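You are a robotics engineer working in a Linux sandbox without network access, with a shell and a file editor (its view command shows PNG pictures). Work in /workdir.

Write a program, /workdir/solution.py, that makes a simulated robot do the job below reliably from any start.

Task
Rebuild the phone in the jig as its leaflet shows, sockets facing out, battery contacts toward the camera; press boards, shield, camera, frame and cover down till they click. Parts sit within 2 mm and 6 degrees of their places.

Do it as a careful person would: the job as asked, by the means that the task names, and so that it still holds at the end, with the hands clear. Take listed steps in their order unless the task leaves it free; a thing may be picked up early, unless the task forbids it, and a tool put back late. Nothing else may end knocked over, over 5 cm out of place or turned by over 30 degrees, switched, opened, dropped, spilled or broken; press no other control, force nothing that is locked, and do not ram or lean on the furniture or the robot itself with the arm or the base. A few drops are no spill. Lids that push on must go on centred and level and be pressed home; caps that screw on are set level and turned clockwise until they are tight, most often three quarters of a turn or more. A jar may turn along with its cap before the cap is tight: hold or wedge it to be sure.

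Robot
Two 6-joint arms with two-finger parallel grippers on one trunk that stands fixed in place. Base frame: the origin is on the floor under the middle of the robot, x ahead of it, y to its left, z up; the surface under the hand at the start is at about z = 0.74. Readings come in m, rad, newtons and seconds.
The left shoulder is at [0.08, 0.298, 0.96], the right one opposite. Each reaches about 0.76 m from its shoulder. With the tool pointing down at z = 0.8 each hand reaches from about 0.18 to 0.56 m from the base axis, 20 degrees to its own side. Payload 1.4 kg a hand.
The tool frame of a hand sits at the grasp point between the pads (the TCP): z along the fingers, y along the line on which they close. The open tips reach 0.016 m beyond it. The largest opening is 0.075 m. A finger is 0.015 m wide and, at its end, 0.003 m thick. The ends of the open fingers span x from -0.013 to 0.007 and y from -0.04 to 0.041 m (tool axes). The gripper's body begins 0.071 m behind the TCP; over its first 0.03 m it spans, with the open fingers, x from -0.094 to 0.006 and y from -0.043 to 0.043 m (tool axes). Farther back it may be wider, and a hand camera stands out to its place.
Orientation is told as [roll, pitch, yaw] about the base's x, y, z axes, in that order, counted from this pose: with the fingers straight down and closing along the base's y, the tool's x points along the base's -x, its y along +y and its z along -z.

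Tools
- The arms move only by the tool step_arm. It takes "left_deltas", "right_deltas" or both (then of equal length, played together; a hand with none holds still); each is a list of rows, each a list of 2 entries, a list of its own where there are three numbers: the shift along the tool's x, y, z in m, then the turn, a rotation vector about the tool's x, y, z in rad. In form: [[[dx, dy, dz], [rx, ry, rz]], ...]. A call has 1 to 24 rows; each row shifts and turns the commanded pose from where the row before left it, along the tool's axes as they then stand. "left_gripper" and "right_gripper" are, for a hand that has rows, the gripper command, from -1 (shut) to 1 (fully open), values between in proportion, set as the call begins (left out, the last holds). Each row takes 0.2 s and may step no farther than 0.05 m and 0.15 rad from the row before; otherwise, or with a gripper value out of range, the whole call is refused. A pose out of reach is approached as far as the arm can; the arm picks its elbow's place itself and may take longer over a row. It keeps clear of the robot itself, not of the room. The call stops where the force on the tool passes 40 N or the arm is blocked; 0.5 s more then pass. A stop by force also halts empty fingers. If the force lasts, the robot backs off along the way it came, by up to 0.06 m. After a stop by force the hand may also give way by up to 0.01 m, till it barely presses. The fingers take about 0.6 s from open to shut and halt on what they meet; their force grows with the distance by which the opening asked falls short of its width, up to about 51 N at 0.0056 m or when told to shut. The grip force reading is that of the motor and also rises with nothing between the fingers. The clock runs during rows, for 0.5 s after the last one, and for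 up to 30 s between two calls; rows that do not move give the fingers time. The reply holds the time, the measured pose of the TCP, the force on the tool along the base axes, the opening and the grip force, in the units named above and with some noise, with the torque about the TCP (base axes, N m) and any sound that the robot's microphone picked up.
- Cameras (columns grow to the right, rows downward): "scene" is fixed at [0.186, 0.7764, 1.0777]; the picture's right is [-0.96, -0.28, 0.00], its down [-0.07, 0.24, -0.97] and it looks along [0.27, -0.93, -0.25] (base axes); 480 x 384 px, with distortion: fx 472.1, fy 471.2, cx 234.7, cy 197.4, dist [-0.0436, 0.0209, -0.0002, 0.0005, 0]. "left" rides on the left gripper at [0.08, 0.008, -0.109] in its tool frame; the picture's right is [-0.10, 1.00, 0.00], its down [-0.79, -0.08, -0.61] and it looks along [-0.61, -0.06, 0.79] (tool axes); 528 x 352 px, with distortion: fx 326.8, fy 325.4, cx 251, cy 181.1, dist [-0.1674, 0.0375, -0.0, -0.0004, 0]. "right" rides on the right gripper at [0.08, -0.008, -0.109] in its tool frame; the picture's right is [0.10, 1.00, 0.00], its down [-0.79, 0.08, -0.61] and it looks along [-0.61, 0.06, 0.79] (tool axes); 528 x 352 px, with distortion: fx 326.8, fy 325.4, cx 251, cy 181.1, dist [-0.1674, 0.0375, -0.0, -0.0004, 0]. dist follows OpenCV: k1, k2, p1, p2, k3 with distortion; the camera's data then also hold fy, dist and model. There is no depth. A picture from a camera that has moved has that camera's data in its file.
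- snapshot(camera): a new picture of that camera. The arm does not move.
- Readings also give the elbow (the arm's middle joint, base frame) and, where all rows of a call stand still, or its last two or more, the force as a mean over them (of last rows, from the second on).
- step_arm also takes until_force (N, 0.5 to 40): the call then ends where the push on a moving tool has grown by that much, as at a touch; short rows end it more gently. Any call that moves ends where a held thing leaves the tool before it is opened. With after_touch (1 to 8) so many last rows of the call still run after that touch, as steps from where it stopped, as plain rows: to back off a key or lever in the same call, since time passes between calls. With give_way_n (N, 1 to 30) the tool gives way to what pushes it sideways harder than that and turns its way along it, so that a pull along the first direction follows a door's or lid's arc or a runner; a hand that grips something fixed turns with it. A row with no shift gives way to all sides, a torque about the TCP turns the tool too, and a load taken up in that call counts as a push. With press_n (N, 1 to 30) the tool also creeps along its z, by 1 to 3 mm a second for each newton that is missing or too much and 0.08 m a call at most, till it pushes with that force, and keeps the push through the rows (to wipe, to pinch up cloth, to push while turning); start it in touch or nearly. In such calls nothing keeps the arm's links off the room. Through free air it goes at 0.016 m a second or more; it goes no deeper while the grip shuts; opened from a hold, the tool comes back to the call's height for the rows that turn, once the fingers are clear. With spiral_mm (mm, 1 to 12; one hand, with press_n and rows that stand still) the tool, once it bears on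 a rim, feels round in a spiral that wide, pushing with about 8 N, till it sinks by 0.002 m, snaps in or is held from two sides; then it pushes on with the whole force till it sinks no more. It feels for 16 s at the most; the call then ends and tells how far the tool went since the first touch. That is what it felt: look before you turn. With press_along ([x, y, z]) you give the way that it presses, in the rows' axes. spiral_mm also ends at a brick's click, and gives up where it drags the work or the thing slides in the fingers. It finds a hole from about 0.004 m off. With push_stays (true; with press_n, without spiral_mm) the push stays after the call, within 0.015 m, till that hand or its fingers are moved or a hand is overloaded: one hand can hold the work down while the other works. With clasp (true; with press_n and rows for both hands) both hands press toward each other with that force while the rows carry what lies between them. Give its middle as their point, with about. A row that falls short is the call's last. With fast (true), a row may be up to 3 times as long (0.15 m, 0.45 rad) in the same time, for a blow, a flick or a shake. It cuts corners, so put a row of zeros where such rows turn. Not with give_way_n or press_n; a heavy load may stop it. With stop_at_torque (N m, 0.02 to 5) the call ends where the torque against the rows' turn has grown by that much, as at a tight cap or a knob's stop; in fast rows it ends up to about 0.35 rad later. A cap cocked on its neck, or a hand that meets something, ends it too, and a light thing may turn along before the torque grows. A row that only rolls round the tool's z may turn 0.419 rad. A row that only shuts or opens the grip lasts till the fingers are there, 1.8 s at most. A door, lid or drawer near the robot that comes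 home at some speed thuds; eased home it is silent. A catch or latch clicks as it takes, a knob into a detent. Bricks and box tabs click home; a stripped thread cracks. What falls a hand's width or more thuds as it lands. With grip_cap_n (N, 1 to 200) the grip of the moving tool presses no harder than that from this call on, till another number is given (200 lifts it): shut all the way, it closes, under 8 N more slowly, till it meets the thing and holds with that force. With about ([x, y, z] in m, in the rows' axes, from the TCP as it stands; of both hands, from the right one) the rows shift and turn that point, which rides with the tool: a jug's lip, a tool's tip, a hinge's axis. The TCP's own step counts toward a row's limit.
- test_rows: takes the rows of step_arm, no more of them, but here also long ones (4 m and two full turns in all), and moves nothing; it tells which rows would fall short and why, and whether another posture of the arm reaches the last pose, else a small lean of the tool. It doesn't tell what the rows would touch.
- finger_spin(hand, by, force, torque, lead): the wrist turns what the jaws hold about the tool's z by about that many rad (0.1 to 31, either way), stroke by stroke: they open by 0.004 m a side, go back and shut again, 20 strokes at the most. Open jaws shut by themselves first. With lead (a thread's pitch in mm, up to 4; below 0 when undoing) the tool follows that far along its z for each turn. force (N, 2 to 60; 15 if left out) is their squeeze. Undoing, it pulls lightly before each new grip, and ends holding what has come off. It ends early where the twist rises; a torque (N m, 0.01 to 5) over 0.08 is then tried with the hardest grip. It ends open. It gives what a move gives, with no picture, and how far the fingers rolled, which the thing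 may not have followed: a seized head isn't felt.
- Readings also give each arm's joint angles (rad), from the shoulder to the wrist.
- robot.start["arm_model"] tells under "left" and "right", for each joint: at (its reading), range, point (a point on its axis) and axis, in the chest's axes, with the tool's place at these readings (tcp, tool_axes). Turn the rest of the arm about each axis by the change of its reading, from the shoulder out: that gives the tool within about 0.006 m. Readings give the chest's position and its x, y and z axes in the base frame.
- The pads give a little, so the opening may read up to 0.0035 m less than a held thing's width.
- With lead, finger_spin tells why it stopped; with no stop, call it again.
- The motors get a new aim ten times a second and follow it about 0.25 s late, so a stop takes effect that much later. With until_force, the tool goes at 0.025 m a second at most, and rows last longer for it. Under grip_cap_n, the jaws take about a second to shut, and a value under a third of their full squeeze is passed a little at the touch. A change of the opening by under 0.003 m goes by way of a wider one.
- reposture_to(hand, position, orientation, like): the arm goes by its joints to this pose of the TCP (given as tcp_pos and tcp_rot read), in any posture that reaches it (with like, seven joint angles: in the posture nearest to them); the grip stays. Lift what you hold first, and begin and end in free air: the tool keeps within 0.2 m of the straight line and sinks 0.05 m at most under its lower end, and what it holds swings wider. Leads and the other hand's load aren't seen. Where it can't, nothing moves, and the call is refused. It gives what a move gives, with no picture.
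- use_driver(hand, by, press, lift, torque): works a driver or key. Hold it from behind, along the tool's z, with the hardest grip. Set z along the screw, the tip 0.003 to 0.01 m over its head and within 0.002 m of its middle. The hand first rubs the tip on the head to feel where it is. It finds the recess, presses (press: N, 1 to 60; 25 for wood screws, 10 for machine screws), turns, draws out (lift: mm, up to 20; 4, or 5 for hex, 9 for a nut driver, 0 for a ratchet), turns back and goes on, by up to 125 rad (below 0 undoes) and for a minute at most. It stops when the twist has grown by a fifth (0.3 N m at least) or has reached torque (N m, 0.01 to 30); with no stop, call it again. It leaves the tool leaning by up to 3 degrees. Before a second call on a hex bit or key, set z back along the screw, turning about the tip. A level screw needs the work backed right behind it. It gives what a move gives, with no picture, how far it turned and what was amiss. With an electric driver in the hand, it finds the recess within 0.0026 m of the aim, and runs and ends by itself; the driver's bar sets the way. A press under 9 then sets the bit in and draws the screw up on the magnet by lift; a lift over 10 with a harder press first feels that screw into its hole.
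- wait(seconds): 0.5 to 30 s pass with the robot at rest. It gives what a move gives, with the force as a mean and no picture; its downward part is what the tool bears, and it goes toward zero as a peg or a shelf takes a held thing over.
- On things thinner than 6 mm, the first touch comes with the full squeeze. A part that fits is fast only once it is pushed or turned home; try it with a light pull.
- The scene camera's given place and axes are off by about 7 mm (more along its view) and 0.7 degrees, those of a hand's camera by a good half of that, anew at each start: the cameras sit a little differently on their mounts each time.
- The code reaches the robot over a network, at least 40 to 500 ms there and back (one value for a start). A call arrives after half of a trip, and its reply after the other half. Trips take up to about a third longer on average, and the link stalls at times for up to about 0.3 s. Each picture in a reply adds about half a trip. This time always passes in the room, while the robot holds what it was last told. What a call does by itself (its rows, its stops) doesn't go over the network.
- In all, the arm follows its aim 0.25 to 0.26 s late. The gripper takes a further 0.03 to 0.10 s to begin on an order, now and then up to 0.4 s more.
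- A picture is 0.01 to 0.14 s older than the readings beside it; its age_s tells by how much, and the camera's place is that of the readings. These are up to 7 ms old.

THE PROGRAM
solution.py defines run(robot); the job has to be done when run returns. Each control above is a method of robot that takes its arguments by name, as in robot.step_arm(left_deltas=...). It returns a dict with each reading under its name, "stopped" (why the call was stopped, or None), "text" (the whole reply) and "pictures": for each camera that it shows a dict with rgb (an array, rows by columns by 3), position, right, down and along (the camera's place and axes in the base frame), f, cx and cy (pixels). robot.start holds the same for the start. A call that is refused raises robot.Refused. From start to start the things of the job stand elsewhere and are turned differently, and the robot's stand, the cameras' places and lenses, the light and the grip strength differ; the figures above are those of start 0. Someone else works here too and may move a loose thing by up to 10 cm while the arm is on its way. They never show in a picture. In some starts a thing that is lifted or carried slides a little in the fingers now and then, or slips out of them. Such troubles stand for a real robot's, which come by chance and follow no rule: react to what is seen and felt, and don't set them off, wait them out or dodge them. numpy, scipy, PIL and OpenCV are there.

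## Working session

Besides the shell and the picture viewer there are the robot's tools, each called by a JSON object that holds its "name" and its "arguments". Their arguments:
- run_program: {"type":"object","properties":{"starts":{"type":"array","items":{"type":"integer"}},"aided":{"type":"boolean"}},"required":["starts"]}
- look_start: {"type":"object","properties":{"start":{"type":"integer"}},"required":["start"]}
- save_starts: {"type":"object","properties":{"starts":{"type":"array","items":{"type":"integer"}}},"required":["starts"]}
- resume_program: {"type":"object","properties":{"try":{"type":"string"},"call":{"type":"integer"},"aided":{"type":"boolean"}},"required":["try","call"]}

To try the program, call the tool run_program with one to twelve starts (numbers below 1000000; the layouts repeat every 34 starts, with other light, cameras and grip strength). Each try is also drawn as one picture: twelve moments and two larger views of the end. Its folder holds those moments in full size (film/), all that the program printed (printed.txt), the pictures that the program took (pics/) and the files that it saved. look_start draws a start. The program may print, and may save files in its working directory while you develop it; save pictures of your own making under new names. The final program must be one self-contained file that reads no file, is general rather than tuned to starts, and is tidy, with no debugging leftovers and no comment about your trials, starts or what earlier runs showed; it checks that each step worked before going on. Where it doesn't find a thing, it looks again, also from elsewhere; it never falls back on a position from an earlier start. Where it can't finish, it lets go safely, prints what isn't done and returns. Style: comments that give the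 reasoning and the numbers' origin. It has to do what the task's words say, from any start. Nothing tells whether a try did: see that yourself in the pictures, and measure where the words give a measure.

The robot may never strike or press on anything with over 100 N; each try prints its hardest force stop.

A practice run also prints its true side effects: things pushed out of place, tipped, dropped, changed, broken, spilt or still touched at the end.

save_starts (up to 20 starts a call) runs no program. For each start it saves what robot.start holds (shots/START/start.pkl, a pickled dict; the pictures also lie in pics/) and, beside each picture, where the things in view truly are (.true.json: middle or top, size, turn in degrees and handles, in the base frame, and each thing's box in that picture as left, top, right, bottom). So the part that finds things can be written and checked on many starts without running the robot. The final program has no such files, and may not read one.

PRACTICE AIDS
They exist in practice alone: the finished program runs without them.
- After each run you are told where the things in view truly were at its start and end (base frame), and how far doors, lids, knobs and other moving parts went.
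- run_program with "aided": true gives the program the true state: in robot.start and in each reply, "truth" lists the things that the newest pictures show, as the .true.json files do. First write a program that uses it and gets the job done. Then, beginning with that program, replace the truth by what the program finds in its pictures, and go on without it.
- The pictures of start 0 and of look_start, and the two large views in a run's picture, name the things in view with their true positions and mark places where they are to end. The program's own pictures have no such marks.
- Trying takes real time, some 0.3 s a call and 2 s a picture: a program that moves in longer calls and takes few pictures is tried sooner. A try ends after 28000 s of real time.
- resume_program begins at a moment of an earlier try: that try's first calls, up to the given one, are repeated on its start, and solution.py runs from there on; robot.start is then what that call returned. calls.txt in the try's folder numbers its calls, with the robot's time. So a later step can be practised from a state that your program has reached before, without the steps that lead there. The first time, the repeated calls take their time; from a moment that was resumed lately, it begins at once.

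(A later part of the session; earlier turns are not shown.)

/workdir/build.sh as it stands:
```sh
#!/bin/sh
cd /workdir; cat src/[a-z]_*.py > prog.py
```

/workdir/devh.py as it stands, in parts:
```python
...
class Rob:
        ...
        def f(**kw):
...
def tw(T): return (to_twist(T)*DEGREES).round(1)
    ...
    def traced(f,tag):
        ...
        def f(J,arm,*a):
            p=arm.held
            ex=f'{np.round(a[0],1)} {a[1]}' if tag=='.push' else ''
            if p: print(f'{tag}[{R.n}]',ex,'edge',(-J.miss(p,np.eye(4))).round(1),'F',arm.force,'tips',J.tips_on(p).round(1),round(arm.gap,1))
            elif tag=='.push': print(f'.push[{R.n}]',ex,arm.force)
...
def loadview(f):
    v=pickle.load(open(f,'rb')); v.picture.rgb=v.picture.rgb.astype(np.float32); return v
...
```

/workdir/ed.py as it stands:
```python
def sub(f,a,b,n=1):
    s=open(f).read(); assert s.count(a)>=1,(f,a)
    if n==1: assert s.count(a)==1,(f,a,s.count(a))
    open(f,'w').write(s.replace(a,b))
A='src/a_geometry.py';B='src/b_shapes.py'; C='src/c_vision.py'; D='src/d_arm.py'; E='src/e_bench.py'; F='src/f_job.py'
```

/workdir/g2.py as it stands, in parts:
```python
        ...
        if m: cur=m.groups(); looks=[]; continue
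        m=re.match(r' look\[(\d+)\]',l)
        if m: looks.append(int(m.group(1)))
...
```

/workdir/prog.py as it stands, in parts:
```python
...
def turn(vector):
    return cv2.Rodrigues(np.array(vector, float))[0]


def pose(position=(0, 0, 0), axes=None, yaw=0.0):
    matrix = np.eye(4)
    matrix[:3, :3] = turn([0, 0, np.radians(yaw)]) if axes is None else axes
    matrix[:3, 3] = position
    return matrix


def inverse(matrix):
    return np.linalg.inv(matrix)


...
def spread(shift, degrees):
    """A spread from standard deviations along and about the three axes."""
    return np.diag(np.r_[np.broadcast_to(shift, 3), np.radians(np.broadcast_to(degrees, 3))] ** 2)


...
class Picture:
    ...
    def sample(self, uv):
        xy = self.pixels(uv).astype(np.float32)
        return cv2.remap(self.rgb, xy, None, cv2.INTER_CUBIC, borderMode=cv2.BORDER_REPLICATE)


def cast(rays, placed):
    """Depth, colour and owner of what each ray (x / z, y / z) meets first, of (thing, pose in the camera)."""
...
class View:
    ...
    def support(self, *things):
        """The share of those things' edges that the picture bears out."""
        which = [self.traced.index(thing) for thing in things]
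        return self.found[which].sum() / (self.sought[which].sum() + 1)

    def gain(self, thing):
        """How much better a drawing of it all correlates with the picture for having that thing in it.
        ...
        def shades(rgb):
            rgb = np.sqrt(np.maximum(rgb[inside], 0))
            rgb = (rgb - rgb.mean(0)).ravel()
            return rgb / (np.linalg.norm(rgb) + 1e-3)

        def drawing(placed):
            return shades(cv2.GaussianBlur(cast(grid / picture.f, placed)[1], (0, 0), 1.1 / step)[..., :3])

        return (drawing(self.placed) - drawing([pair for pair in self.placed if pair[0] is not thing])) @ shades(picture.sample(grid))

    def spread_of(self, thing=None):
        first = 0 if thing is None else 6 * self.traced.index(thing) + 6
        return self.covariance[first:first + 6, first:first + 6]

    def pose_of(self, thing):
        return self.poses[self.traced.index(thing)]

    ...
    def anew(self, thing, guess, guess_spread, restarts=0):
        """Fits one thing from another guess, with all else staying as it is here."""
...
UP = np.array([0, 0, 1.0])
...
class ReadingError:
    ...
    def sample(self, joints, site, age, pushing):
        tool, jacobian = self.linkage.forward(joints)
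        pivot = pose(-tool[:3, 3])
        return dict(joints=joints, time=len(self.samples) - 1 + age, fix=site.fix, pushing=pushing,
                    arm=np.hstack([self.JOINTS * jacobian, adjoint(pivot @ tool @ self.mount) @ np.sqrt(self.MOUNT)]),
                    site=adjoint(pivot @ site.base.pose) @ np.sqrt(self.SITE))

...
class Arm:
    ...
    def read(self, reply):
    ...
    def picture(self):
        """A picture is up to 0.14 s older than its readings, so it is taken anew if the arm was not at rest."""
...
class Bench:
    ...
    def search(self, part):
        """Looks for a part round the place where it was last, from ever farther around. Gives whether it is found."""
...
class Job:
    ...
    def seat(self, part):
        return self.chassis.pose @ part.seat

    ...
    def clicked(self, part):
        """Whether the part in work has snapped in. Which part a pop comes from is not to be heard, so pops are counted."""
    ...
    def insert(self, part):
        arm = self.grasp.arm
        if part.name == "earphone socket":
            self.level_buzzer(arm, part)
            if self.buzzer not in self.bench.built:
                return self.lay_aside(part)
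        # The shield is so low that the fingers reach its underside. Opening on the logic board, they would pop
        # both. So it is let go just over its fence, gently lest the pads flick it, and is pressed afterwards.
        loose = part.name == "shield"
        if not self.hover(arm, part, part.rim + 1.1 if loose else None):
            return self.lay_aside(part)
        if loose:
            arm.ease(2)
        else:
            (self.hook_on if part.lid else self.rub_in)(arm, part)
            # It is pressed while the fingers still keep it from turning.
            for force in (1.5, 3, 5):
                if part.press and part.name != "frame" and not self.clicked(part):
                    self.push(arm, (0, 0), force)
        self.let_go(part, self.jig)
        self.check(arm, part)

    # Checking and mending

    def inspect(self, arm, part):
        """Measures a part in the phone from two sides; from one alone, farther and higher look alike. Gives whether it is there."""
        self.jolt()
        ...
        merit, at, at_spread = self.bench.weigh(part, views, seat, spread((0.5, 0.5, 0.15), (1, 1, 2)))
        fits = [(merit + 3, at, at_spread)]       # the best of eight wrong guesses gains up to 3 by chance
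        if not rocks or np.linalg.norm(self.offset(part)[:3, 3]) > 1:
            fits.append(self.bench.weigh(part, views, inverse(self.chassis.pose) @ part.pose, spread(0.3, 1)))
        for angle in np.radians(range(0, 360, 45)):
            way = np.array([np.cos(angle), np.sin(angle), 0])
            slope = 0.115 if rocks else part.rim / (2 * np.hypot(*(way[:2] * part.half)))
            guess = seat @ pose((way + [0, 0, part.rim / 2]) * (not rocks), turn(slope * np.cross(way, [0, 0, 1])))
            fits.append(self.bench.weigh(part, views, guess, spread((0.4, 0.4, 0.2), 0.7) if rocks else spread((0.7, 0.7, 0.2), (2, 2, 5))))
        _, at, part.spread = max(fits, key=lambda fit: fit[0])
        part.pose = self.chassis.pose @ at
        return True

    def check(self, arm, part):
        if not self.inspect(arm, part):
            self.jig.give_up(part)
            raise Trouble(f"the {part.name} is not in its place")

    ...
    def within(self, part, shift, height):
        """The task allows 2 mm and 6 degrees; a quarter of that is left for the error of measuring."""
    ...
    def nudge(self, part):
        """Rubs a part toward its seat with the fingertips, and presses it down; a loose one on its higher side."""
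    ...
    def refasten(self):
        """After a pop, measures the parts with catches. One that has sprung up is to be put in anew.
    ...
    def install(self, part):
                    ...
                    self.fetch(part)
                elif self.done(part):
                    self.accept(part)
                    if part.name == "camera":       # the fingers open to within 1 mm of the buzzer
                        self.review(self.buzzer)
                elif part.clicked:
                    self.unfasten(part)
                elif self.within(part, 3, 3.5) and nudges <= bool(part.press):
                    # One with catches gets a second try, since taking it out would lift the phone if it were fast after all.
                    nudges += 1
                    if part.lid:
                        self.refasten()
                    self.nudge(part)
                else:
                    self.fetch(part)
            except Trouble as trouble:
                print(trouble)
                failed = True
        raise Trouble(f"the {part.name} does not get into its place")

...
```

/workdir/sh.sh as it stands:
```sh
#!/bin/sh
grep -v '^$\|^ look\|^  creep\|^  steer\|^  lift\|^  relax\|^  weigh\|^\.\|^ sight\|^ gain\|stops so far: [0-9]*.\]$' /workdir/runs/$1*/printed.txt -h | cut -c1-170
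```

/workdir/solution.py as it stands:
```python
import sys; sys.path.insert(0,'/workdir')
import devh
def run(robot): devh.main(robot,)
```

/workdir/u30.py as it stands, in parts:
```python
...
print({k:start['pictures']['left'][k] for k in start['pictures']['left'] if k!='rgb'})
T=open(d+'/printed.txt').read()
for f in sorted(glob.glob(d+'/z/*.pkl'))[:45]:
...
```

```bash
cd /workdir; cat > w1.py <<'E'
import sys,glob,re
from devh import *
from multiprocessing import Pool
def weigh(name,views,guess,gs):
    merit=0; sought=0
    for view in views:
        ch=view.pose_of([t for t in view.traced if t.name=='chassis'][0]); part=[t for t in view.traced if t.name==name][0]
        fit=view.anew(part,ch@guess,gs)
        merit,guess,gs=merit+fit.merit,inverse(ch)@fit.poses[0],fit.spread_of(*fit.traced)+Bench.WANDER; sought+=fit.sought[0]
    return merit,guess,sought
def job(a):
    d,n,name,looks,truth,est=a
    views=[loadview(f'{d}/z/{k:03d}.pkl') for k in looks]
    part=[t for t in views[0].traced if t.name==name][0]; seat=part.seat
    m0,at0,so=weigh(name,views,seat,spread((0.5,0.5,0.15),(1,1,2)))
    near=[];far=[]
    for angle in np.radians(range(0,360,45)):
        way=np.array([np.cos(angle),np.sin(angle),0]); slope=part.rim/(2*np.hypot(*(way[:2]*part.half)))
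        g=seat@pose(way+[0,0,part.rim/2],turn(slope*np.cross(way,[0,0,1])))
        near.append(weigh(name,views,g,spread((0.7,0.7,0.2),(2,2,5))))
        # shield: rides with its trailing wall on the fence
        g=seat@pose(3.2*way+[0,0,part.rim/2+(0.6 if name=='shield' else 0)],turn(slope*np.cross(way,[0,0,1])*(-1 if name=='shield' else 1)))
        far.append(weigh(name,views,g,spread((1,1,0.4),(2.5,2.5,5))))
    bn=max(near,key=lambda f:f[0]); bf=max(far,key=lambda f:f[0])
    T=lambda at: tw(inverse(seat)@at)
    return f'{d[5:]}[{n}] {name[:5]} T{truth} so{so:.0f} seat {m0:.0f} near {bn[0]:.0f} {T(bn[1])} far {bf[0]:.0f} {T(bf[1])}'
jobs=[]
for d in sorted(glob.glob('runs/075*')):
    L=open(d+'/printed.txt').read().split('\n'); looks=[]; w=False
    for i,l in enumerate(L):
        m=re.match(r' look\[(\d+)\]',l)
        if m: looks.append(int(m[1])); w=False
        if l.startswith('  weigh'): w=True
        m=re.match(r'INSPECT\[(\d+)\] ([a-z ]+?) \[(.*?)\]',l)
        if m and w and m[2] in sys.argv[1:]:
            t=re.search(r'xy (\[.*?\]) yaw (\S+) tilt (\S+)',L[i+1]); jobs.append((d,m[1],m[2],looks[-2:],' '.join(t.groups()),m[3]))
with Pool(8) as p:
    for r in p.imap(job,jobs): print(re.sub(' +',' ',r))
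E
nproc; time python3 w1.py shield
```

```text
2
075_start177[148] shiel T[0. 0.4] 0.0 0 so87 seat 56 near 43 [-0.6 -0.6 0.6 -0.2 2.1 1. ] far 34 [-0.4 -1.2 1.2 -0.3 -2.1 -2.2]
075_start177[158] shiel T[0. 0.4] 0.0 0 so87 seat 58 near 50 [-0.6 -0.6 0.6 -0.1 1.2 0.6] far 41 [-0.6 -1. 0.9 -0.3 -1.3 -1.4]
075_start178[89] shiel T[-1. 0.4] 2.0 0 so88 seat 39 near 51 [-0.2 0.4 1. 1.3 0.9 2.6] far 50 [-0.4 -0.4 1.7 0.8 -0.3 1.7]
075_start180[87] shiel T[-1. 0.4] 6.0 0 so88 seat 39 near 54 [-0.2 0.3 1. 1.3 0.1 6. ] far 50 [-0.4 -0.3 1.7 0.8 -1.1 5.1]
075_start182[102] shiel T[-4. 0.4] -1.0 5 so79 seat 14 near 29 [-1. 0.3 0.9 -0.1 4.3 9.4] far 52 [-2.9 0.1 1. 0.2 -5.1 -1.7]
075_start182[135] shiel T[-3. -0.6] -1.0 5 so80 seat 21 near 29 [-0.7 -0.1 0.9 -0. 3.9 9.6] far 57 [-3. -0.3 0.9 0.3 -5.1 -1.1]
075_start185[103] shiel T[-1. 0.4] 2.0 0 so95 seat 46 near 57 [-0.1 0.2 1. 0.4 0.6 2.9] far 54 [-0.3 -0.3 1.5 0.3 -0.2 2.4]
075_start186[89] shiel T[-1. 0.4] 1.0 0 so93 seat 42 near 53 [-0.3 0.2 1. 0.6 0.4 1.4] far 52 [-0.5 -0.3 1.5 0.2 -0.4 0.8]
075_start187[109] shiel T[-1. 0.4] -1.0 0 so91 seat 51 near 60 [-0.3 0.2 1. 0. 1. -0.5] far 57 [-0.5 -0.4 1.7 -0.1 -0.5 -1.2]
075_start188[119] shiel T[0. 0.4] 3.0 1 so95 seat 44 near 54 [-0.2 0.2 1. 0.8 0.5 3.4] far 53 [-0.4 -0.4 1.6 0.5 -0.4 3. ]
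075_start189[94] shiel T[0. 0.4] -2.0 0 so93 seat 51 near 57 [ 0. 0. 0.9 0.1 0.9 -1.4] far 54 [-0.2 -0.5 1.5 0.1 0.6 -1.6]
075_start190[90] shiel T[-1. 2.4] 1.0 7 so83 seat 2 near 10 [-1.4 -0.2 0.9 1.5 4.7 1.9] far 62 [-1.3 2.5 1.6 -5.1 -3.7 1.2]
075_start190[121] shiel T[0. 4.4] 1.0 6 so81 seat 15 near 18 [-0.4 0.4 0.9 5.8 -0.3 -1.3] far 64 [-0.2 4.1 1.4 -6.3 -0.3 0.6]
075_start190[147] shiel T[0. 3.4] 0.0 6 so80 seat 17 near 19 [-0.6 -0.2 0.9 1. 2.8 -0.1] far 66 [-0.2 3.8 1.3 -5.7 0.1 0.2]
075_start192[92] shiel T[-1. 0.4] 1.0 0 so97 seat 50 near 57 [-0.3 0.1 1. 0.1 0.9 1.3] far 55 [-0.5 -0.4 1.6 0.1 -0.3 0.7]
075_start192[100] shiel T[-1. 0.4] 1.0 0 so96 seat 51 near 58 [-0.3 0.2 0.9 0.6 0.7 1.3] far 55 [-0.5 -0.3 1.5 0.1 -0.4 0.5]
real	0m13.682s
user	0m25.586s
sys	0m0.904s
```

```bash
cd /workdir; time python3 w1.py buzzer camera "earphone socket" "port board" speaker battery frame cover | awk '{ for(i=1;i<=NF;i++){ if($i=="seat") s=$(i+1); if($i=="near") n=$(i+1); if($i=="far") f=$(i+1); if ($i ~ /^so/) so=substr($i,3)} b=(s+3>n)?s+3:n; r=b/so; k=$2; R[k]=R[k] sprintf(" %.2f",r); if (f>b-1) print } END {for (k in R) print k, R[k]}'
```

```text
075_start177[622] frame T[-0.1 -0.9] 0.0 0 so667 seat 226 near 229 [ 0.1 -0.1 1. -0.6 0.1 0.1] far 229 [ 0. -0. 0.8 -0.5 0.1 0. ]
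075_start177[762] batte T[ 0.4 -0.3] 0.0 0 so234 seat 98 near 65 [ 0.8 -2.9 2.9 -0.9 -1.9 -0.7] far 104 [ 0.8 -2.2 2.2 -0.8 -0.4 0. ]
075_start185[183] buzze T[-3.2 0.3] 16.0 18 so58 seat 8 near 18 [-2. 0.3 0.8 -0.6 8.6 -0.3] far 25 [-2.6 0.2 0.7 -1.7 11.7 0.9]
075_start187[196] buzze T[-4.2 -1.7] -14.0 0 so56 seat -1 near 1 [-2.2 -0.4 0.7 -0.5 6.5 -0.1] far 30 [-3.6 -0.8 0.9 2. 3.7 -0.3]
075_start190[565] frame T[-0.1 -0.9] 0.0 0 so651 seat 211 near 218 [ 0.2 -0.1 0.9 -0.6 -0.1 -0.2] far 218 [ 0.1 -0. 0.7 -0.5 0.1 -0.2]
frame  0.34 0.32 0.39 0.33 0.33 0.32 0.44 0.38 0.33 0.37 0.33 0.28
speak  0.68 0.62 0.69 0.69 0.68 0.69 0.70 0.68 0.70 0.66 0.69
earph  0.44 0.50 0.43 0.49 0.46 0.52 0.51 0.35 0.51 0.41 0.39
camer  0.46
batte  0.43 0.51 0.48 0.45 0.44 0.45 0.50 0.48 0.45 0.52 0.45
buzze  0.50 0.49 0.52 0.52 0.54 0.56 0.52 0.52 0.50 0.59 0.55 0.51 0.31 0.55 0.61 0.57 0.51 0.58 0.04 0.52 0.54 0.55 0.50 0.52 0.52 0.56 0.56 0.49 0.55 0.60 0.59 0.55 0.50 0.47
cover  0.46
real	1m29.098s
user	2m50.343s
sys	0m3.505s
```

```bash
cd /workdir; python3 - <<'E'
s=open('w1.py').read()
import re
s=s.replace("g=seat@pose(3.2*way+[0,0,part.rim/2+(0.6 if name=='shield' else 0)],turn(slope*np.cross(way,[0,0,1])*(-1 if name=='shield' else 1)))","g=seat@pose(3.2*way+[0,0,0.7*part.rim])").replace("spread((1,1,0.4),(2.5,2.5,5))","spread((1,1,0.5),(5,5,5))")
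open('w1.py','w').write(s)
E
python3 w1.py shield buzzer "earphone socket" speaker| awk '{ for(i=1;i<=NF;i++){ if($i=="seat") s=$(i+1); if($i=="near") n=$(i+1); if($i=="far") f=$(i+1); if ($i ~ /^so/) so=substr($i,3)} b=(s+3>n)?s+3:n;  if (f>b-1) print }'; ./sh.sh 075_start185 | awk '/===== buzzer/,/===== earphone/'; ./sh.sh 075_start186 | awk '/===== buzzer/,/===== camera/';  ./sh.sh 075_start187 | awk '/===== buzzer/,/===== camera/'
```

```text
075_start178[89] shiel T[-1. 0.4] 2.0 0 so88 seat 39 near 51 [-0.2 0.4 1. 1.3 0.9 2.6] far 53 [-0.4 -0.3 1.6 0.6 0.2 2. ]
075_start182[102] shiel T[-4. 0.4] -1.0 5 so79 seat 14 near 29 [-1. 0.3 0.9 -0.1 4.3 9.4] far 52 [-3. 0.2 0.8 0.3 -4.9 -1.4]
075_start182[135] shiel T[-3. -0.6] -1.0 5 so80 seat 21 near 29 [-0.7 -0.1 0.9 -0. 3.9 9.6] far 57 [-3. -0.2 0.7 0.4 -5. -1.1]
075_start185[103] shiel T[-1. 0.4] 2.0 0 so95 seat 46 near 57 [-0.1 0.2 1. 0.4 0.6 2.9] far 57 [-0.3 -0.2 1.4 0.1 0.1 2.6]
075_start185[183] buzze T[-3.2 0.3] 16.0 18 so58 seat 8 near 18 [-2. 0.3 0.8 -0.6 8.6 -0.3] far 25 [-2.7 0. 0.9 -2.2 12.9 0.7]
075_start186[89] shiel T[-1. 0.4] 1.0 0 so93 seat 42 near 53 [-0.3 0.2 1. 0.6 0.4 1.4] far 55 [-0.5 -0.3 1.4 0. -0. 1.1]
075_start187[109] shiel T[-1. 0.4] -1.0 0 so91 seat 51 near 60 [-0.3 0.2 1. 0. 1. -0.5] far 62 [-0.5 -0.3 1.5 -0.3 0.1 -0.9]
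075_start187[196] buzze T[-4.2 -1.7] -14.0 0 so56 seat -1 near 1 [-2.2 -0.4 0.7 -0.5 6.5 -0.1] far 36 [-3.3 -1.3 1.3 1.3 -1. 0.4]
075_start188[119] shiel T[0. 0.4] 3.0 1 so95 seat 44 near 54 [-0.2 0.2 1. 0.8 0.5 3.4] far 56 [-0.4 -0.3 1.5 0.3 -0. 3.1]
075_start189[94] shiel T[0. 0.4] -2.0 0 so93 seat 51 near 57 [ 0. 0. 0.9 0.1 0.9 -1.4] far 59 [-0.1 -0.4 1.3 -0.1 0.1 -1.9]
075_start190[90] shiel T[-1. 2.4] 1.0 7 so83 seat 2 near 10 [-1.4 -0.2 0.9 1.5 4.7 1.9] far 61 [-1.3 2.6 1.6 -5. -3.5 1.3]
075_start190[121] shiel T[0. 4.4] 1.0 6 so81 seat 15 near 18 [-0.4 0.4 0.9 5.8 -0.3 -1.3] far 63 [-0.2 4.2 1.3 -6.2 -0.4 0.6]
075_start190[147] shiel T[0. 3.4] 0.0 6 so80 seat 17 near 19 [-0.6 -0.2 0.9 1. 2.8 -0.1] far 65 [-0.3 3.9 1.2 -5.5 0.1 0.2]
075_start192[92] shiel T[-1. 0.4] 1.0 0 so97 seat 50 near 57 [-0.3 0.1 1. 0.1 0.9 1.3] far 58 [-0.5 -0.3 1.4 -0.2 0.3 1.1]
075_start192[100] shiel T[-1. 0.4] 1.0 0 so96 seat 51 near 58 [-0.3 0.2 0.9 0.6 0.7 1.3] far 59 [-0.3 0.1 1. 0.1 0.1 0.9]
===== buzzer
pick[120] buzzer left 0 35
picked[136] tip [-0.1  0.4  1.1] rot [ 0.1 -0.4 -0.1] 9.7
hover[144]  edge [ 0.6  0.   5.9 -0.4  0.8  0. ] F [-2.8  1.   0.9] tips [-0.   0.7  1.1] 9.7
rubbed[173]  edge [-0.  -0.3  0.7 -0.7  1.3  0.4] F [ 1.3 -3.3  5. ] tips [-0.1  0.5  1.2] 9.7
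INSPECT[183] buzzer [-1.   0.8  0.5  0.5  2.1  0.1] sd [0.2 0.3 0.2 0.9 0.9 1. ] False 0
   TRUTH[183] buzzer xy [-3.2  0.3] yaw 16.0 tilt 18 [0.767, 0.775] chassis [0.573, 0.098, 0.767] -90.0
The buzzer lies 1.3 mm and 2.2 degrees off its place.
===== camera
pick[183] camera left 0 35
picked[197] tip [-0.1 -1.1  1.1] rot [-1.2 -0.2  0.9] 10.9
hover[218]  edge [0.5 0.  4.8 0.1 0.2 0.3] F [-5.3  1.5  0.8] tips [-0.1 -1.2  1.1] 10.9
rubbed[226]  edge [-0.   0.1  0.7  0.2  0.6  0.4] F [-3.8  1.3  1.9] tips [-0.1 -1.2  1.1] 10.9
INSPECT[240] camera [ 0.2  0.3 -0.   2.  -1.   0.8] sd [0.2 0.2 0.2 0.7 0.8 0.9] False 0
   TRUTH[240] camera xy [-0.   0.9] yaw 0.0 tilt 0 [0.767, 0.775] chassis [0.573, 0.098, 0.767] -90.0
   TRUTH[240] buzzer xy [-1.1  0.3] yaw 16.0 tilt 11 [0.767, 0.774] chassis [0.573, 0.098, 0.767] -90.0
NUDGE[240]
TOUCH[240] camera
   [252] t=314.7  ['heard: snap']
INSPECT[260] camera [ 0.   0.1  0.1  1.4 -1.1  0.8] sd [0.2 0.3 0.3 1.2 1.3 1.5] True 0
   TRUTH[260] camera xy [-0.  -0.1] yaw 0.0 tilt 0 [0.767, 0.775] chassis [0.573, 0.098, 0.767] -90.0
   TRUTH[260] buzzer xy [-1.1  0.3] yaw 16.0 tilt 11 [0.767, 0.774] chassis [0.573, 0.098, 0.767] -90.0
The camera has clicked in.
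INSPECT[264] buzzer [-0.6  0.2  0.1  0.   6.8 -0. ] sd [0.2 0.3 0.1 0.6 0.6 0.8] False 0
   TRUTH[264] buzzer xy [-1.1  0.3] yaw 16.0 tilt 11 [0.767, 0.774] chassis [0.573, 0.098, 0.767] -90.0
The buzzer lies 0.6 mm and 6.8 degrees off its place.
===== earphone socket
===== buzzer
pick[112] buzzer right 0 25
no good hold of the buzzer
RECOVER[156] 18.599999999999998
   TRUTH[156] buzzer xy [-187.1 -176.7] yaw 6.0 tilt 0 [0.746, 0.751] chassis [0.523, -0.052, 0.767] -90.0
pick[158] buzzer right 0 25
the buzzer is not where it was
RECOVER[161] 18.599999999999998
   TRUTH[161] buzzer xy [-187.1 -176.7] yaw 6.0 tilt 0 [0.746, 0.751] chassis [0.523, -0.052, 0.767] -90.0
SEARCH[161]
FOUND[164] [387.7 115.2 745.2  -1.6   1.7 -99.7]
   TRUTH[164] buzzer xy [-187.1 -176.7] yaw 6.0 tilt 0 [0.746, 0.751] chassis [0.523, -0.052, 0.767] -90.0
pick[164] buzzer right 0 30
picked[192] tip [-0.1 -1.6  0.6] rot [ 1.2 -1.6  0.1] 9.9
hover[223]  edge [ 0.4  1.1  4.8 -0.7 -0.6 -0.3] F [ 2.9  0.6 -1.1] tips [ 0.  -1.5  0.3] 9.9
rubbed[256]  edge [-0.1 -0.3  1.  -0.4 -0.7 -0.3] F [0.3 0.4 1.2] tips [ 0.1 -2.1  0.7] 9.9
INSPECT[265] buzzer [ 0.   0.1  0.  -0.5  0.4 -0. ] sd [0.2 0.2 0.1 0.9 0.9 2. ] False 0
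   TRUTH[265] buzzer xy [-0.1  0.3] yaw 17.0 tilt 7 [0.767, 0.773] chassis [0.523, -0.052, 0.767] -90.0
The buzzer lies 0.1 mm and 0.7 degrees off its place.
===== camera
===== buzzer
pick[130] buzzer left 0 35
picked[145] tip [-0.1  0.2  1.3] rot [0.4 0.1 0.2] 9.6
hover[156]  edge [ 0.7 -0.6  4.3 -0.8  0.6  0.1] F [-5.5  3.6  1.4] tips [-0.1  0.5  1.2] 9.6
rubbed[186]  edge [-0.1 -0.5  0.7 -0.7  0.8  0.2] F [-1.6  1.6  3.9] tips [-0.1  0.4  1.1] 9.6
INSPECT[196] buzzer [-3.4 -1.1  1.2  1.7 -0.2  1. ] sd [0.2 0.3 0.2 0.8 0.9 1. ] False 0
   TRUTH[196] buzzer xy [-4.2 -1.7] yaw -14.0 tilt 0 [0.769, 0.774] chassis [0.523, 0.048, 0.767] -90.0
pick[196] buzzer left 0 35
picked[214] tip [-0.2 -0.7  0.6] rot [ 0.1 -0.5  0. ] 9.8
hover[224]  edge [-0.3 -0.4  2.1 -1.1  0.2  0.1] F [ 1.1 -0.4  0.2] tips [-0.2 -0.3  0.6] 9.8
rubbed[228]  edge [-0.2 -0.1  1.1 -1.2 -0.  -0. ] F [-3.3  1.3  0.6] tips [-0.2 -0.3  0.6] 9.8
INSPECT[237] buzzer [-0.1 -0.1  0.  -4.5  4.6 -0. ] sd [0.2 0.3 0.2 0.6 0.6 0.8] False 0
   TRUTH[237] buzzer xy [-0.1 -0.7] yaw -16.0 tilt 8 [0.767, 0.774] chassis [0.523, 0.048, 0.767] -90.0
The buzzer lies 0.1 mm and 6.4 degrees off its place.
===== camera
```

```bash
cd /workdir; for d in runs/075*; do grep 'TRUTH.*buzzer' $d/printed.txt | tail -1 | cut -c1-70; done; sed -n 1,60p src/b_shapes.py
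```

```text
   TRUTH[862] buzzer xy [-0.1 -0.7] yaw 13.0 tilt 0 [0.767, 0.772] cha
   TRUTH[715] buzzer xy [-0.1 -0.7] yaw 0.0 tilt 0 [0.767, 0.772] chas
   TRUTH[654] buzzer xy [-0.1 -0.7] yaw 0.0 tilt 0 [0.767, 0.772] chas
   TRUTH[742] buzzer xy [-0.1 -0.7] yaw 0.0 tilt 0 [0.767, 0.772] chas
   TRUTH[688] buzzer xy [-0.1 -0.7] yaw 19.0 tilt 0 [0.767, 0.772] cha
   TRUTH[770] buzzer xy [-0.1 -0.7] yaw 26.0 tilt 0 [0.767, 0.772] cha
   TRUTH[703] buzzer xy [-0.1 -0.7] yaw -19.0 tilt 0 [0.767, 0.772] ch
   TRUTH[758] buzzer xy [-0.1 -0.7] yaw 0.0 tilt 0 [0.767, 0.772] chas
   TRUTH[629] buzzer xy [-0.1 -0.7] yaw 0.0 tilt 0 [0.767, 0.772] chas
   TRUTH[798] buzzer xy [-0.1  0.3] yaw -6.0 tilt 0 [0.767, 0.772] cha
   TRUTH[630] buzzer xy [-0.1 -0.7] yaw -7.0 tilt 0 [0.767, 0.772] cha
# ---------------------------------------------------------------------------------------------
# Shapes. Each thing is a few convex solids. Its origin is the middle of its underside, and its
# y runs toward the camera end of the phone. Sizes (mm) and colours (RGB) are measured from
# pictures of the hand cameras, to about 0.2 mm. A fourth colour entry of 1 marks a shiny face.

class Solid:
    """A convex body, from rings of corners that are listed upward: the planes that bound it, its edges and its colours."""

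    def __init__(self, rings, top, side=None):
        rings = np.asarray(rings, float)
        self.corners, self.count, self.level = rings.reshape(-1, 3), rings.shape[1], rings[-1, 0, 2]
        planes = ConvexHull(self.corners).equations
        self.planes = planes[np.unique(planes.round(4), axis=0, return_index=True)[1]]
        self.edges = np.concatenate([*np.stack([rings, np.roll(rings, -1, 1)], 2)[::-1], *np.stack([rings[:-1], rings[1:]], 2)])
        self.top = np.r_[top, 0][:4].astype(float)
        self.side = self.top * [0.7, 0.7, 0.7, 1] if side is None else np.r_[side, 0][:4].astype(float)
        if self.level - rings[0, 0, 2] < 0.1:
            self.edges = self.edges[:self.count]

    def placed(self, at):
        twin = copy.copy(self)
        twin.corners, twin.edges, twin.planes = apply(at, self.corners), apply(at, self.edges), self.planes @ inverse(at)
        twin.level = self.level + at[2, 3]
        return twin


def span(half_x, half_y, x=0.0, y=0.0):
    return x - half_x, x + half_x, y - half_y, y + half_y


def outline(limits, radius, steps):
    """The corners of a rectangle (left, right, near, far), themselves rounded in so many steps."""
    left, right, near, far = limits
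    radius = min(radius, (right - left) / 2 - 0.01, (far - near) / 2 - 0.01)
    centres = [(right - radius, far - radius), (left + radius, far - radius),
               (left + radius, near + radius), (right - radius, near + radius)]
    angles = np.linspace(0, np.pi / 2, steps + 1)
    return np.array([(x + radius * np.cos(angle), y + radius * np.sin(angle))
                     for quarter, (x, y) in enumerate(centres) for angle in angles + quarter * np.pi / 2])


def ring(corners, height):
    return np.c_[corners, np.full(len(corners), height)]


def prism(corners, low, high, top, side=None):
    return Solid([ring(corners, low), ring(corners, max(high, low + 0.004))], top, side)


def block(limits, low, high, top, side=None, radius=0.0):
    return prism(outline(limits, radius, 0 if radius == 0 else 2 if radius < 2 else 4), low, high, top, side)


def disc(radius, low, high, top, side=None, x=0.0, y=0.0):
    return block(span(radius, radius, x, y), low, high, top, side, radius)


def patch(limits, height, colour, radius=0.0):
    """Print on a face."""
    return block(limits, height, height, colour, colour, radius)
```

```bash
cd /workdir; cat > p_1.py <<'E'
from ed import *
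sub(C,'''        def drawing(placed):
            return shades(cv2.GaussianBlur(cast(grid / picture.f, placed)[1], (0, 0), 1.1 / step)[..., :3])

        return (drawing(self.placed) - drawing([pair for pair in self.placed if pair[0] is not thing])) @ shades(picture.sample(grid))
''','''        def likeness(colours):
            return shades(cv2.GaussianBlur(colours, (0, 0), 1.1 / step)[..., :3]) @ shades(picture.sample(grid))

        _, colours, owner = cast(grid / picture.f, self.placed)
        # Shiny sides mirror what lies before them: mostly they look dark, but on the white board as light as the top.
        mirroring = np.where(((owner == self.traced.index(thing)) & (colours[..., 3] > 0))[..., None], thing.solids[0].top, colours)
        without = cast(grid / picture.f, [pair for pair in self.placed if pair[0] is not thing])[1]
        return max(likeness(colours), likeness(mirroring)) - likeness(without)
''')
sub(F,'''            fits.append(self.bench.weigh(part, views, guess, spread((0.4, 0.4, 0.2), 0.7) if rocks else spread((0.7, 0.7, 0.2), (2, 2, 5))))
''','''            fits.append(self.bench.weigh(part, views, guess, spread((0.4, 0.4, 0.2), 0.7) if rocks else spread((0.7, 0.7, 0.2), (2, 2, 5))))
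            if part.half.max() < 15:
                # An opening pad may flick a small part some 3 mm aside. The wider spread alone gains up to 4.
                merit, *fit = self.bench.weigh(part, views, seat @ pose(3.2 * way + 0.7 * part.rim * UP), spread((1, 1, 0.5), 5))
                fits.append((merit - 4, *fit))
''')
sub(F,'''        self.check(arm, part)
        # A click between two calls is not heard. Unlatched, a part would stand 1.1 mm high.
        if part.press and not self.clicked(part) and self.within(part, 1.2, 0.7):
            print(f"The {part.name} is down, and must have clicked before.")
            part.clicked, self.popped = True, self.popped + part.sprung
''','''        self.check(arm, part)
''')
sub(F,'''                    # One with catches gets a second try, since taking it out would lift the phone if it were fast after all.
                    nudges += 1
                    if part.lid:
                        self.refasten()
                    self.nudge(part)
''','''                    nudges += 1
                    if part.lid:
                        self.refasten()
                    self.nudge(part)
                elif part.press and self.within(part, 1.2, 0.7):
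                    # A click between two calls is not heard. Unlatched, it would stand about 1 mm high; pulled, it would lift the phone.
                    print(f"The {part.name} is down and has been pressed twice, so it must have clicked before.")
                    part.clicked, self.popped = True, self.popped + part.sprung
''')
E
cp src/c_vision.py old/c_vision_075.py; cp prog.py old/prog_075.py; python3 p_1.py; ./build.sh; cat > w2.py <<'E'
import sys,glob,re
from devh import *
for d in sorted(glob.glob('runs/075*')):
    L=open(d+'/printed.txt').read().split('\n'); out=[]
    for i,l in enumerate(L):
        m=re.match(r' look\[(\d+)\]',l); g=re.match(r' gain (shie|came|buzz) (\S+)',L[i+1]) if m else None
        if g and g[1]==sys.argv[1]:
            v=loadview(f'{d}/z/{int(m[1]):03d}.pkl'); t=[t for t in v.traced if t.name.startswith(g[1])]
            if t: out.append(f'{m[1]}:{g[2]}>{v.gain(t[0]):.2f}/{v.support(t[0]):.2f}')
    print(d[9:],' '.join(out[:7]))
E
python3 w2.py shie; python3 w2.py came; python3 w2.py buzz
```

```text
start177 73:0.07>0.12/0.82 83:-0.02>0.04/0.74 99:-0.05>0.03/0.60
start178 51:-0.03>0.09/0.67 55:-0.08>0.08/0.77 59:-0.05>0.12/0.77 87:0.59>0.59/0.87 89:0.32>0.32/0.87
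start180 47:0.08>0.08/0.67 51:-0.03>0.09/0.77 62:-0.06>0.08/0.72 85:0.53>0.53/0.88 87:0.34>0.34/0.78
start182 58:0.04>0.12/0.83 67:-0.07>0.09/0.74 72:-0.08>0.11/0.73 100:0.51>0.51/0.63 102:0.27>0.27/0.59 133:0.59>0.59/0.94 135:0.32>0.32/0.89
start184 71:-0.06>0.12/0.57 80:-0.17>0.13/0.37 85:-0.17>0.13/0.43 93:-0.06>0.12/0.69 101:-0.22>0.10/0.17 102:-0.21>0.10/0.19 125:-0.37>-0.15/0.23
start185 57:0.08>0.08/0.68 61:-0.02>0.06/0.78 67:-0.05>0.05/0.76 76:-0.05>0.05/0.70 79:-0.04>0.05/0.73 101:0.53>0.53/0.94 103:0.32>0.32/0.84
start186 56:0.02>0.02/0.83 60:-0.01>0.01/0.71 64:-0.02>0.03/0.75 87:0.58>0.58/0.92 89:0.31>0.31/0.84
start187 51:0.08>0.08/0.71 55:-0.02>0.12/0.72 66:-0.05>0.12/0.71 70:-0.04>0.12/0.72 107:0.52>0.52/0.94 109:0.32>0.32/0.85
start188 67:0.08>0.08/0.75 78:-0.04>0.07/0.73 83:-0.05>0.07/0.73 117:0.59>0.59/0.88 119:0.33>0.33/0.82
start189 41:0.10>0.10/0.62 45:-0.01>0.02/0.68 49:-0.02>0.03/0.73 92:0.55>0.55/0.86 94:0.32>0.32/0.86
start190 54:0.05>0.05/0.67 58:0.02>0.02/0.82 64:0.02>0.06/0.77 88:0.44>0.44/0.40 90:0.30>0.30/0.35 119:0.27>0.27/0.46 121:0.19>0.19/0.49
start192 45:0.07>0.07/0.76 52:-0.03>0.02/0.75 63:-0.04>0.02/0.78
start177 276:0.53>0.61/0.66 283:0.47>0.54/0.56 294:0.43>0.49/0.56 300:0.49>0.55/0.47 305:0.49>0.55/0.54
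start178 209:0.65>0.80/0.56 212:0.56>0.76/0.51 223:0.42>0.65/0.49 226:0.45>0.67/0.47
start180 192:0.61>0.71/0.59 199:0.45>0.56/0.53 203:0.49>0.62/0.54 205:0.49>0.63/0.56
start182 257:0.61>0.72/0.61 263:0.47>0.62/0.50 274:0.33>0.48/0.54 280:0.42>0.57/0.49 286:0.53>0.69/0.54
start184 
start185 185:0.53>0.61/0.71 189:0.54>0.61/0.60 192:0.45>0.52/0.55 238:0.14>0.14/0.81 240:0.11>0.11/0.76
start186 268:0.42>0.49/0.67 273:0.41>0.48/0.61 283:0.39>0.45/0.59
start187 239:0.60>0.70/0.65 243:0.53>0.68/0.59 247:0.42>0.58/0.58
start188 206:0.47>0.56/0.60 211:0.39>0.45/0.62 227:0.37>0.45/0.61 237:0.33>0.40/0.64 242:0.31>0.39/0.56
start189 173:0.43>0.50/0.70 177:0.44>0.51/0.63 182:0.38>0.47/0.57
start190 209:0.45>0.53/0.62 212:0.44>0.53/0.54 214:0.33>0.39/0.49
start192 179:0.48>0.58/0.64 182:0.48>0.56/0.56 186:0.42>0.51/0.56
start177 182:0.49>0.52/0.84 191:0.45>0.47/0.80 199:0.51>0.52/0.80 272:0.13>0.13/0.76 274:0.09>0.09/0.78 349:0.13>0.13/0.72 351:0.10>0.10/0.77
start178 111:0.64>0.70/0.59 120:0.66>0.74/0.66 131:0.61>0.70/0.63 142:0.55>0.64/0.63 153:0.61>0.70/0.68 205:0.27>0.27/0.81 207:0.31>0.32/0.82
start180 115:0.62>0.67/0.68 119:0.65>0.72/0.66 130:0.51>0.58/0.69 141:0.60>0.68/0.71 147:0.57>0.66/0.70 151:0.56>0.64/0.71 188:0.17>0.17/0.81
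start182 205:0.68>0.74/0.66 209:0.65>0.71/0.70 213:0.61>0.69/0.73 253:0.19>0.19/0.84 255:0.24>0.24/0.86 315:0.18>0.18/0.78 317:0.24>0.24/0.83
start184 
start185 122:0.60>0.64/0.76 127:0.54>0.58/0.79 131:0.45>0.50/0.72 181:0.06>0.06/0.49 183:0.06>0.06/0.45 262:0.16>0.16/0.71 264:0.12>0.12/0.79
start186 117:0.48>0.52/0.75 122:0.53>0.59/0.68 133:0.53>0.61/0.77 144:0.54>0.60/0.76 153:0.52>0.60/0.75 160:-0.56>-0.53/0.11 161:-0.54>-0.52/0.13
start187 132:0.60>0.65/0.78 136:0.59>0.67/0.74 140:0.51>0.60/0.73 194:0.24>0.24/0.79 196:0.23>0.23/0.78 198:0.23>0.23/0.72 204:0.14>0.14/0.66
start188 150:0.53>0.57/0.71 159:0.46>0.49/0.82 167:0.46>0.48/0.78 202:0.15>0.15/0.81 204:0.18>0.18/0.76 279:0.14>0.14/0.79 286:0.18>0.18/0.75
start189 116:0.46>0.50/0.81 119:0.47>0.52/0.74 129:0.43>0.49/0.67 139:0.42>0.49/0.69 169:0.20>0.20/0.83 171:0.16>0.16/0.87 212:0.20>0.20/0.81
start190 149:0.49>0.52/0.68 154:0.52>0.58/0.62 160:0.46>0.53/0.57 205:0.25>0.25/0.84 207:0.30>0.30/0.85 251:0.27>0.27/0.86 253:0.29>0.29/0.85
start192 125:0.52>0.55/0.74 128:0.56>0.61/0.69 132:0.55>0.60/0.71 174:0.25>0.25/0.79 176:0.22>0.22/0.87 219:0.12>0.12/0.84 221:0.16>0.16/0.77
```

```bash
cd /workdir; ls runs/075_start192 | head -30; ls runs/075_start192/pics | head -5; ls runs/075_start192/pics | wc -l; sed -n 1,8p runs/075_start192/calls.txt | cut -c1-300; sed -n 1,40p src/a_geometry.py; df -h /workdir | tail -1; du -sh runs
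```

```text
calls.txt
ck_100.pkl
ck_120.pkl
ck_138.pkl
ck_176.pkl
ck_192.pkl
ck_221.pkl
ck_23.pkl
ck_242.pkl
ck_301.pkl
ck_316.pkl
ck_340.pkl
ck_358.pkl
ck_391.pkl
ck_406.pkl
ck_43.pkl
ck_473.pkl
ck_491.pkl
ck_543.pkl
ck_560.pkl
ck_6.pkl
ck_68.pkl
film
film.png
pics
printed.txt
solution.py
z
000_left.json
000_left.png
000_right.json
000_right.png
000_scene.json
292
1 4.3 s step_arm
2 7.1 s step_arm
3 7.2 s snapshot
4 19.0 s step_arm
5 22.6 s step_arm
6 22.7 s snapshot
7 29.1 s step_arm
8 33.4 s step_arm
"""Rebuilds the phone in the jig, in the order of its leaflet.

logic board - shield - buzzer, camera, earphone socket - port board, speaker - frame - battery - cover

The arms' readings are off by centimetres, while the pockets leave about a millimetre. So the hand's
camera guides every step: the known shapes of the jig, the boards, the parts and the fingers are
laid over its pictures, and what that shows of the readings' error is carried from picture to picture.
Each part is taken, steered into its pocket, pressed till its click is heard if it has catches, and
then measured from two sides. One that is not in its place is nudged, taken again or looked for.

Lengths are in mm, forces in N. Sizes and colours were measured in pictures of the things.
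"""

import copy
import itertools
import re

import cv2
import numpy as np
from scipy.linalg import block_diag
from scipy.ndimage import gaussian_filter1d
from scipy.spatial import ConvexHull
from scipy.spatial.transform import Rotation


# ---------------------------------------------------------------------------------------------
# Poses are 4 x 4 matrices in mm. A twist is a small shift (mm) followed by a turn (rad), and a
# spread is the covariance of such a twist.

DEGREES = np.repeat([1, 180 / np.pi], 3)        # shows a twist in mm and degrees


def turn(vector):
    return cv2.Rodrigues(np.array(vector, float))[0]


def pose(position=(0, 0, 0), axes=None, yaw=0.0):
    matrix = np.eye(4)
    matrix[:3, :3] = turn([0, 0, np.radians(yaw)]) if axes is None else axes
    matrix[:3, 3] = position
/dev/vda        252G   16G   66G  20% /
14G	runs
```

```bash
cd /workdir; ./build.sh; cp prog.py solution.py; python3 -c "import solution"
```

```text
(no output)
```

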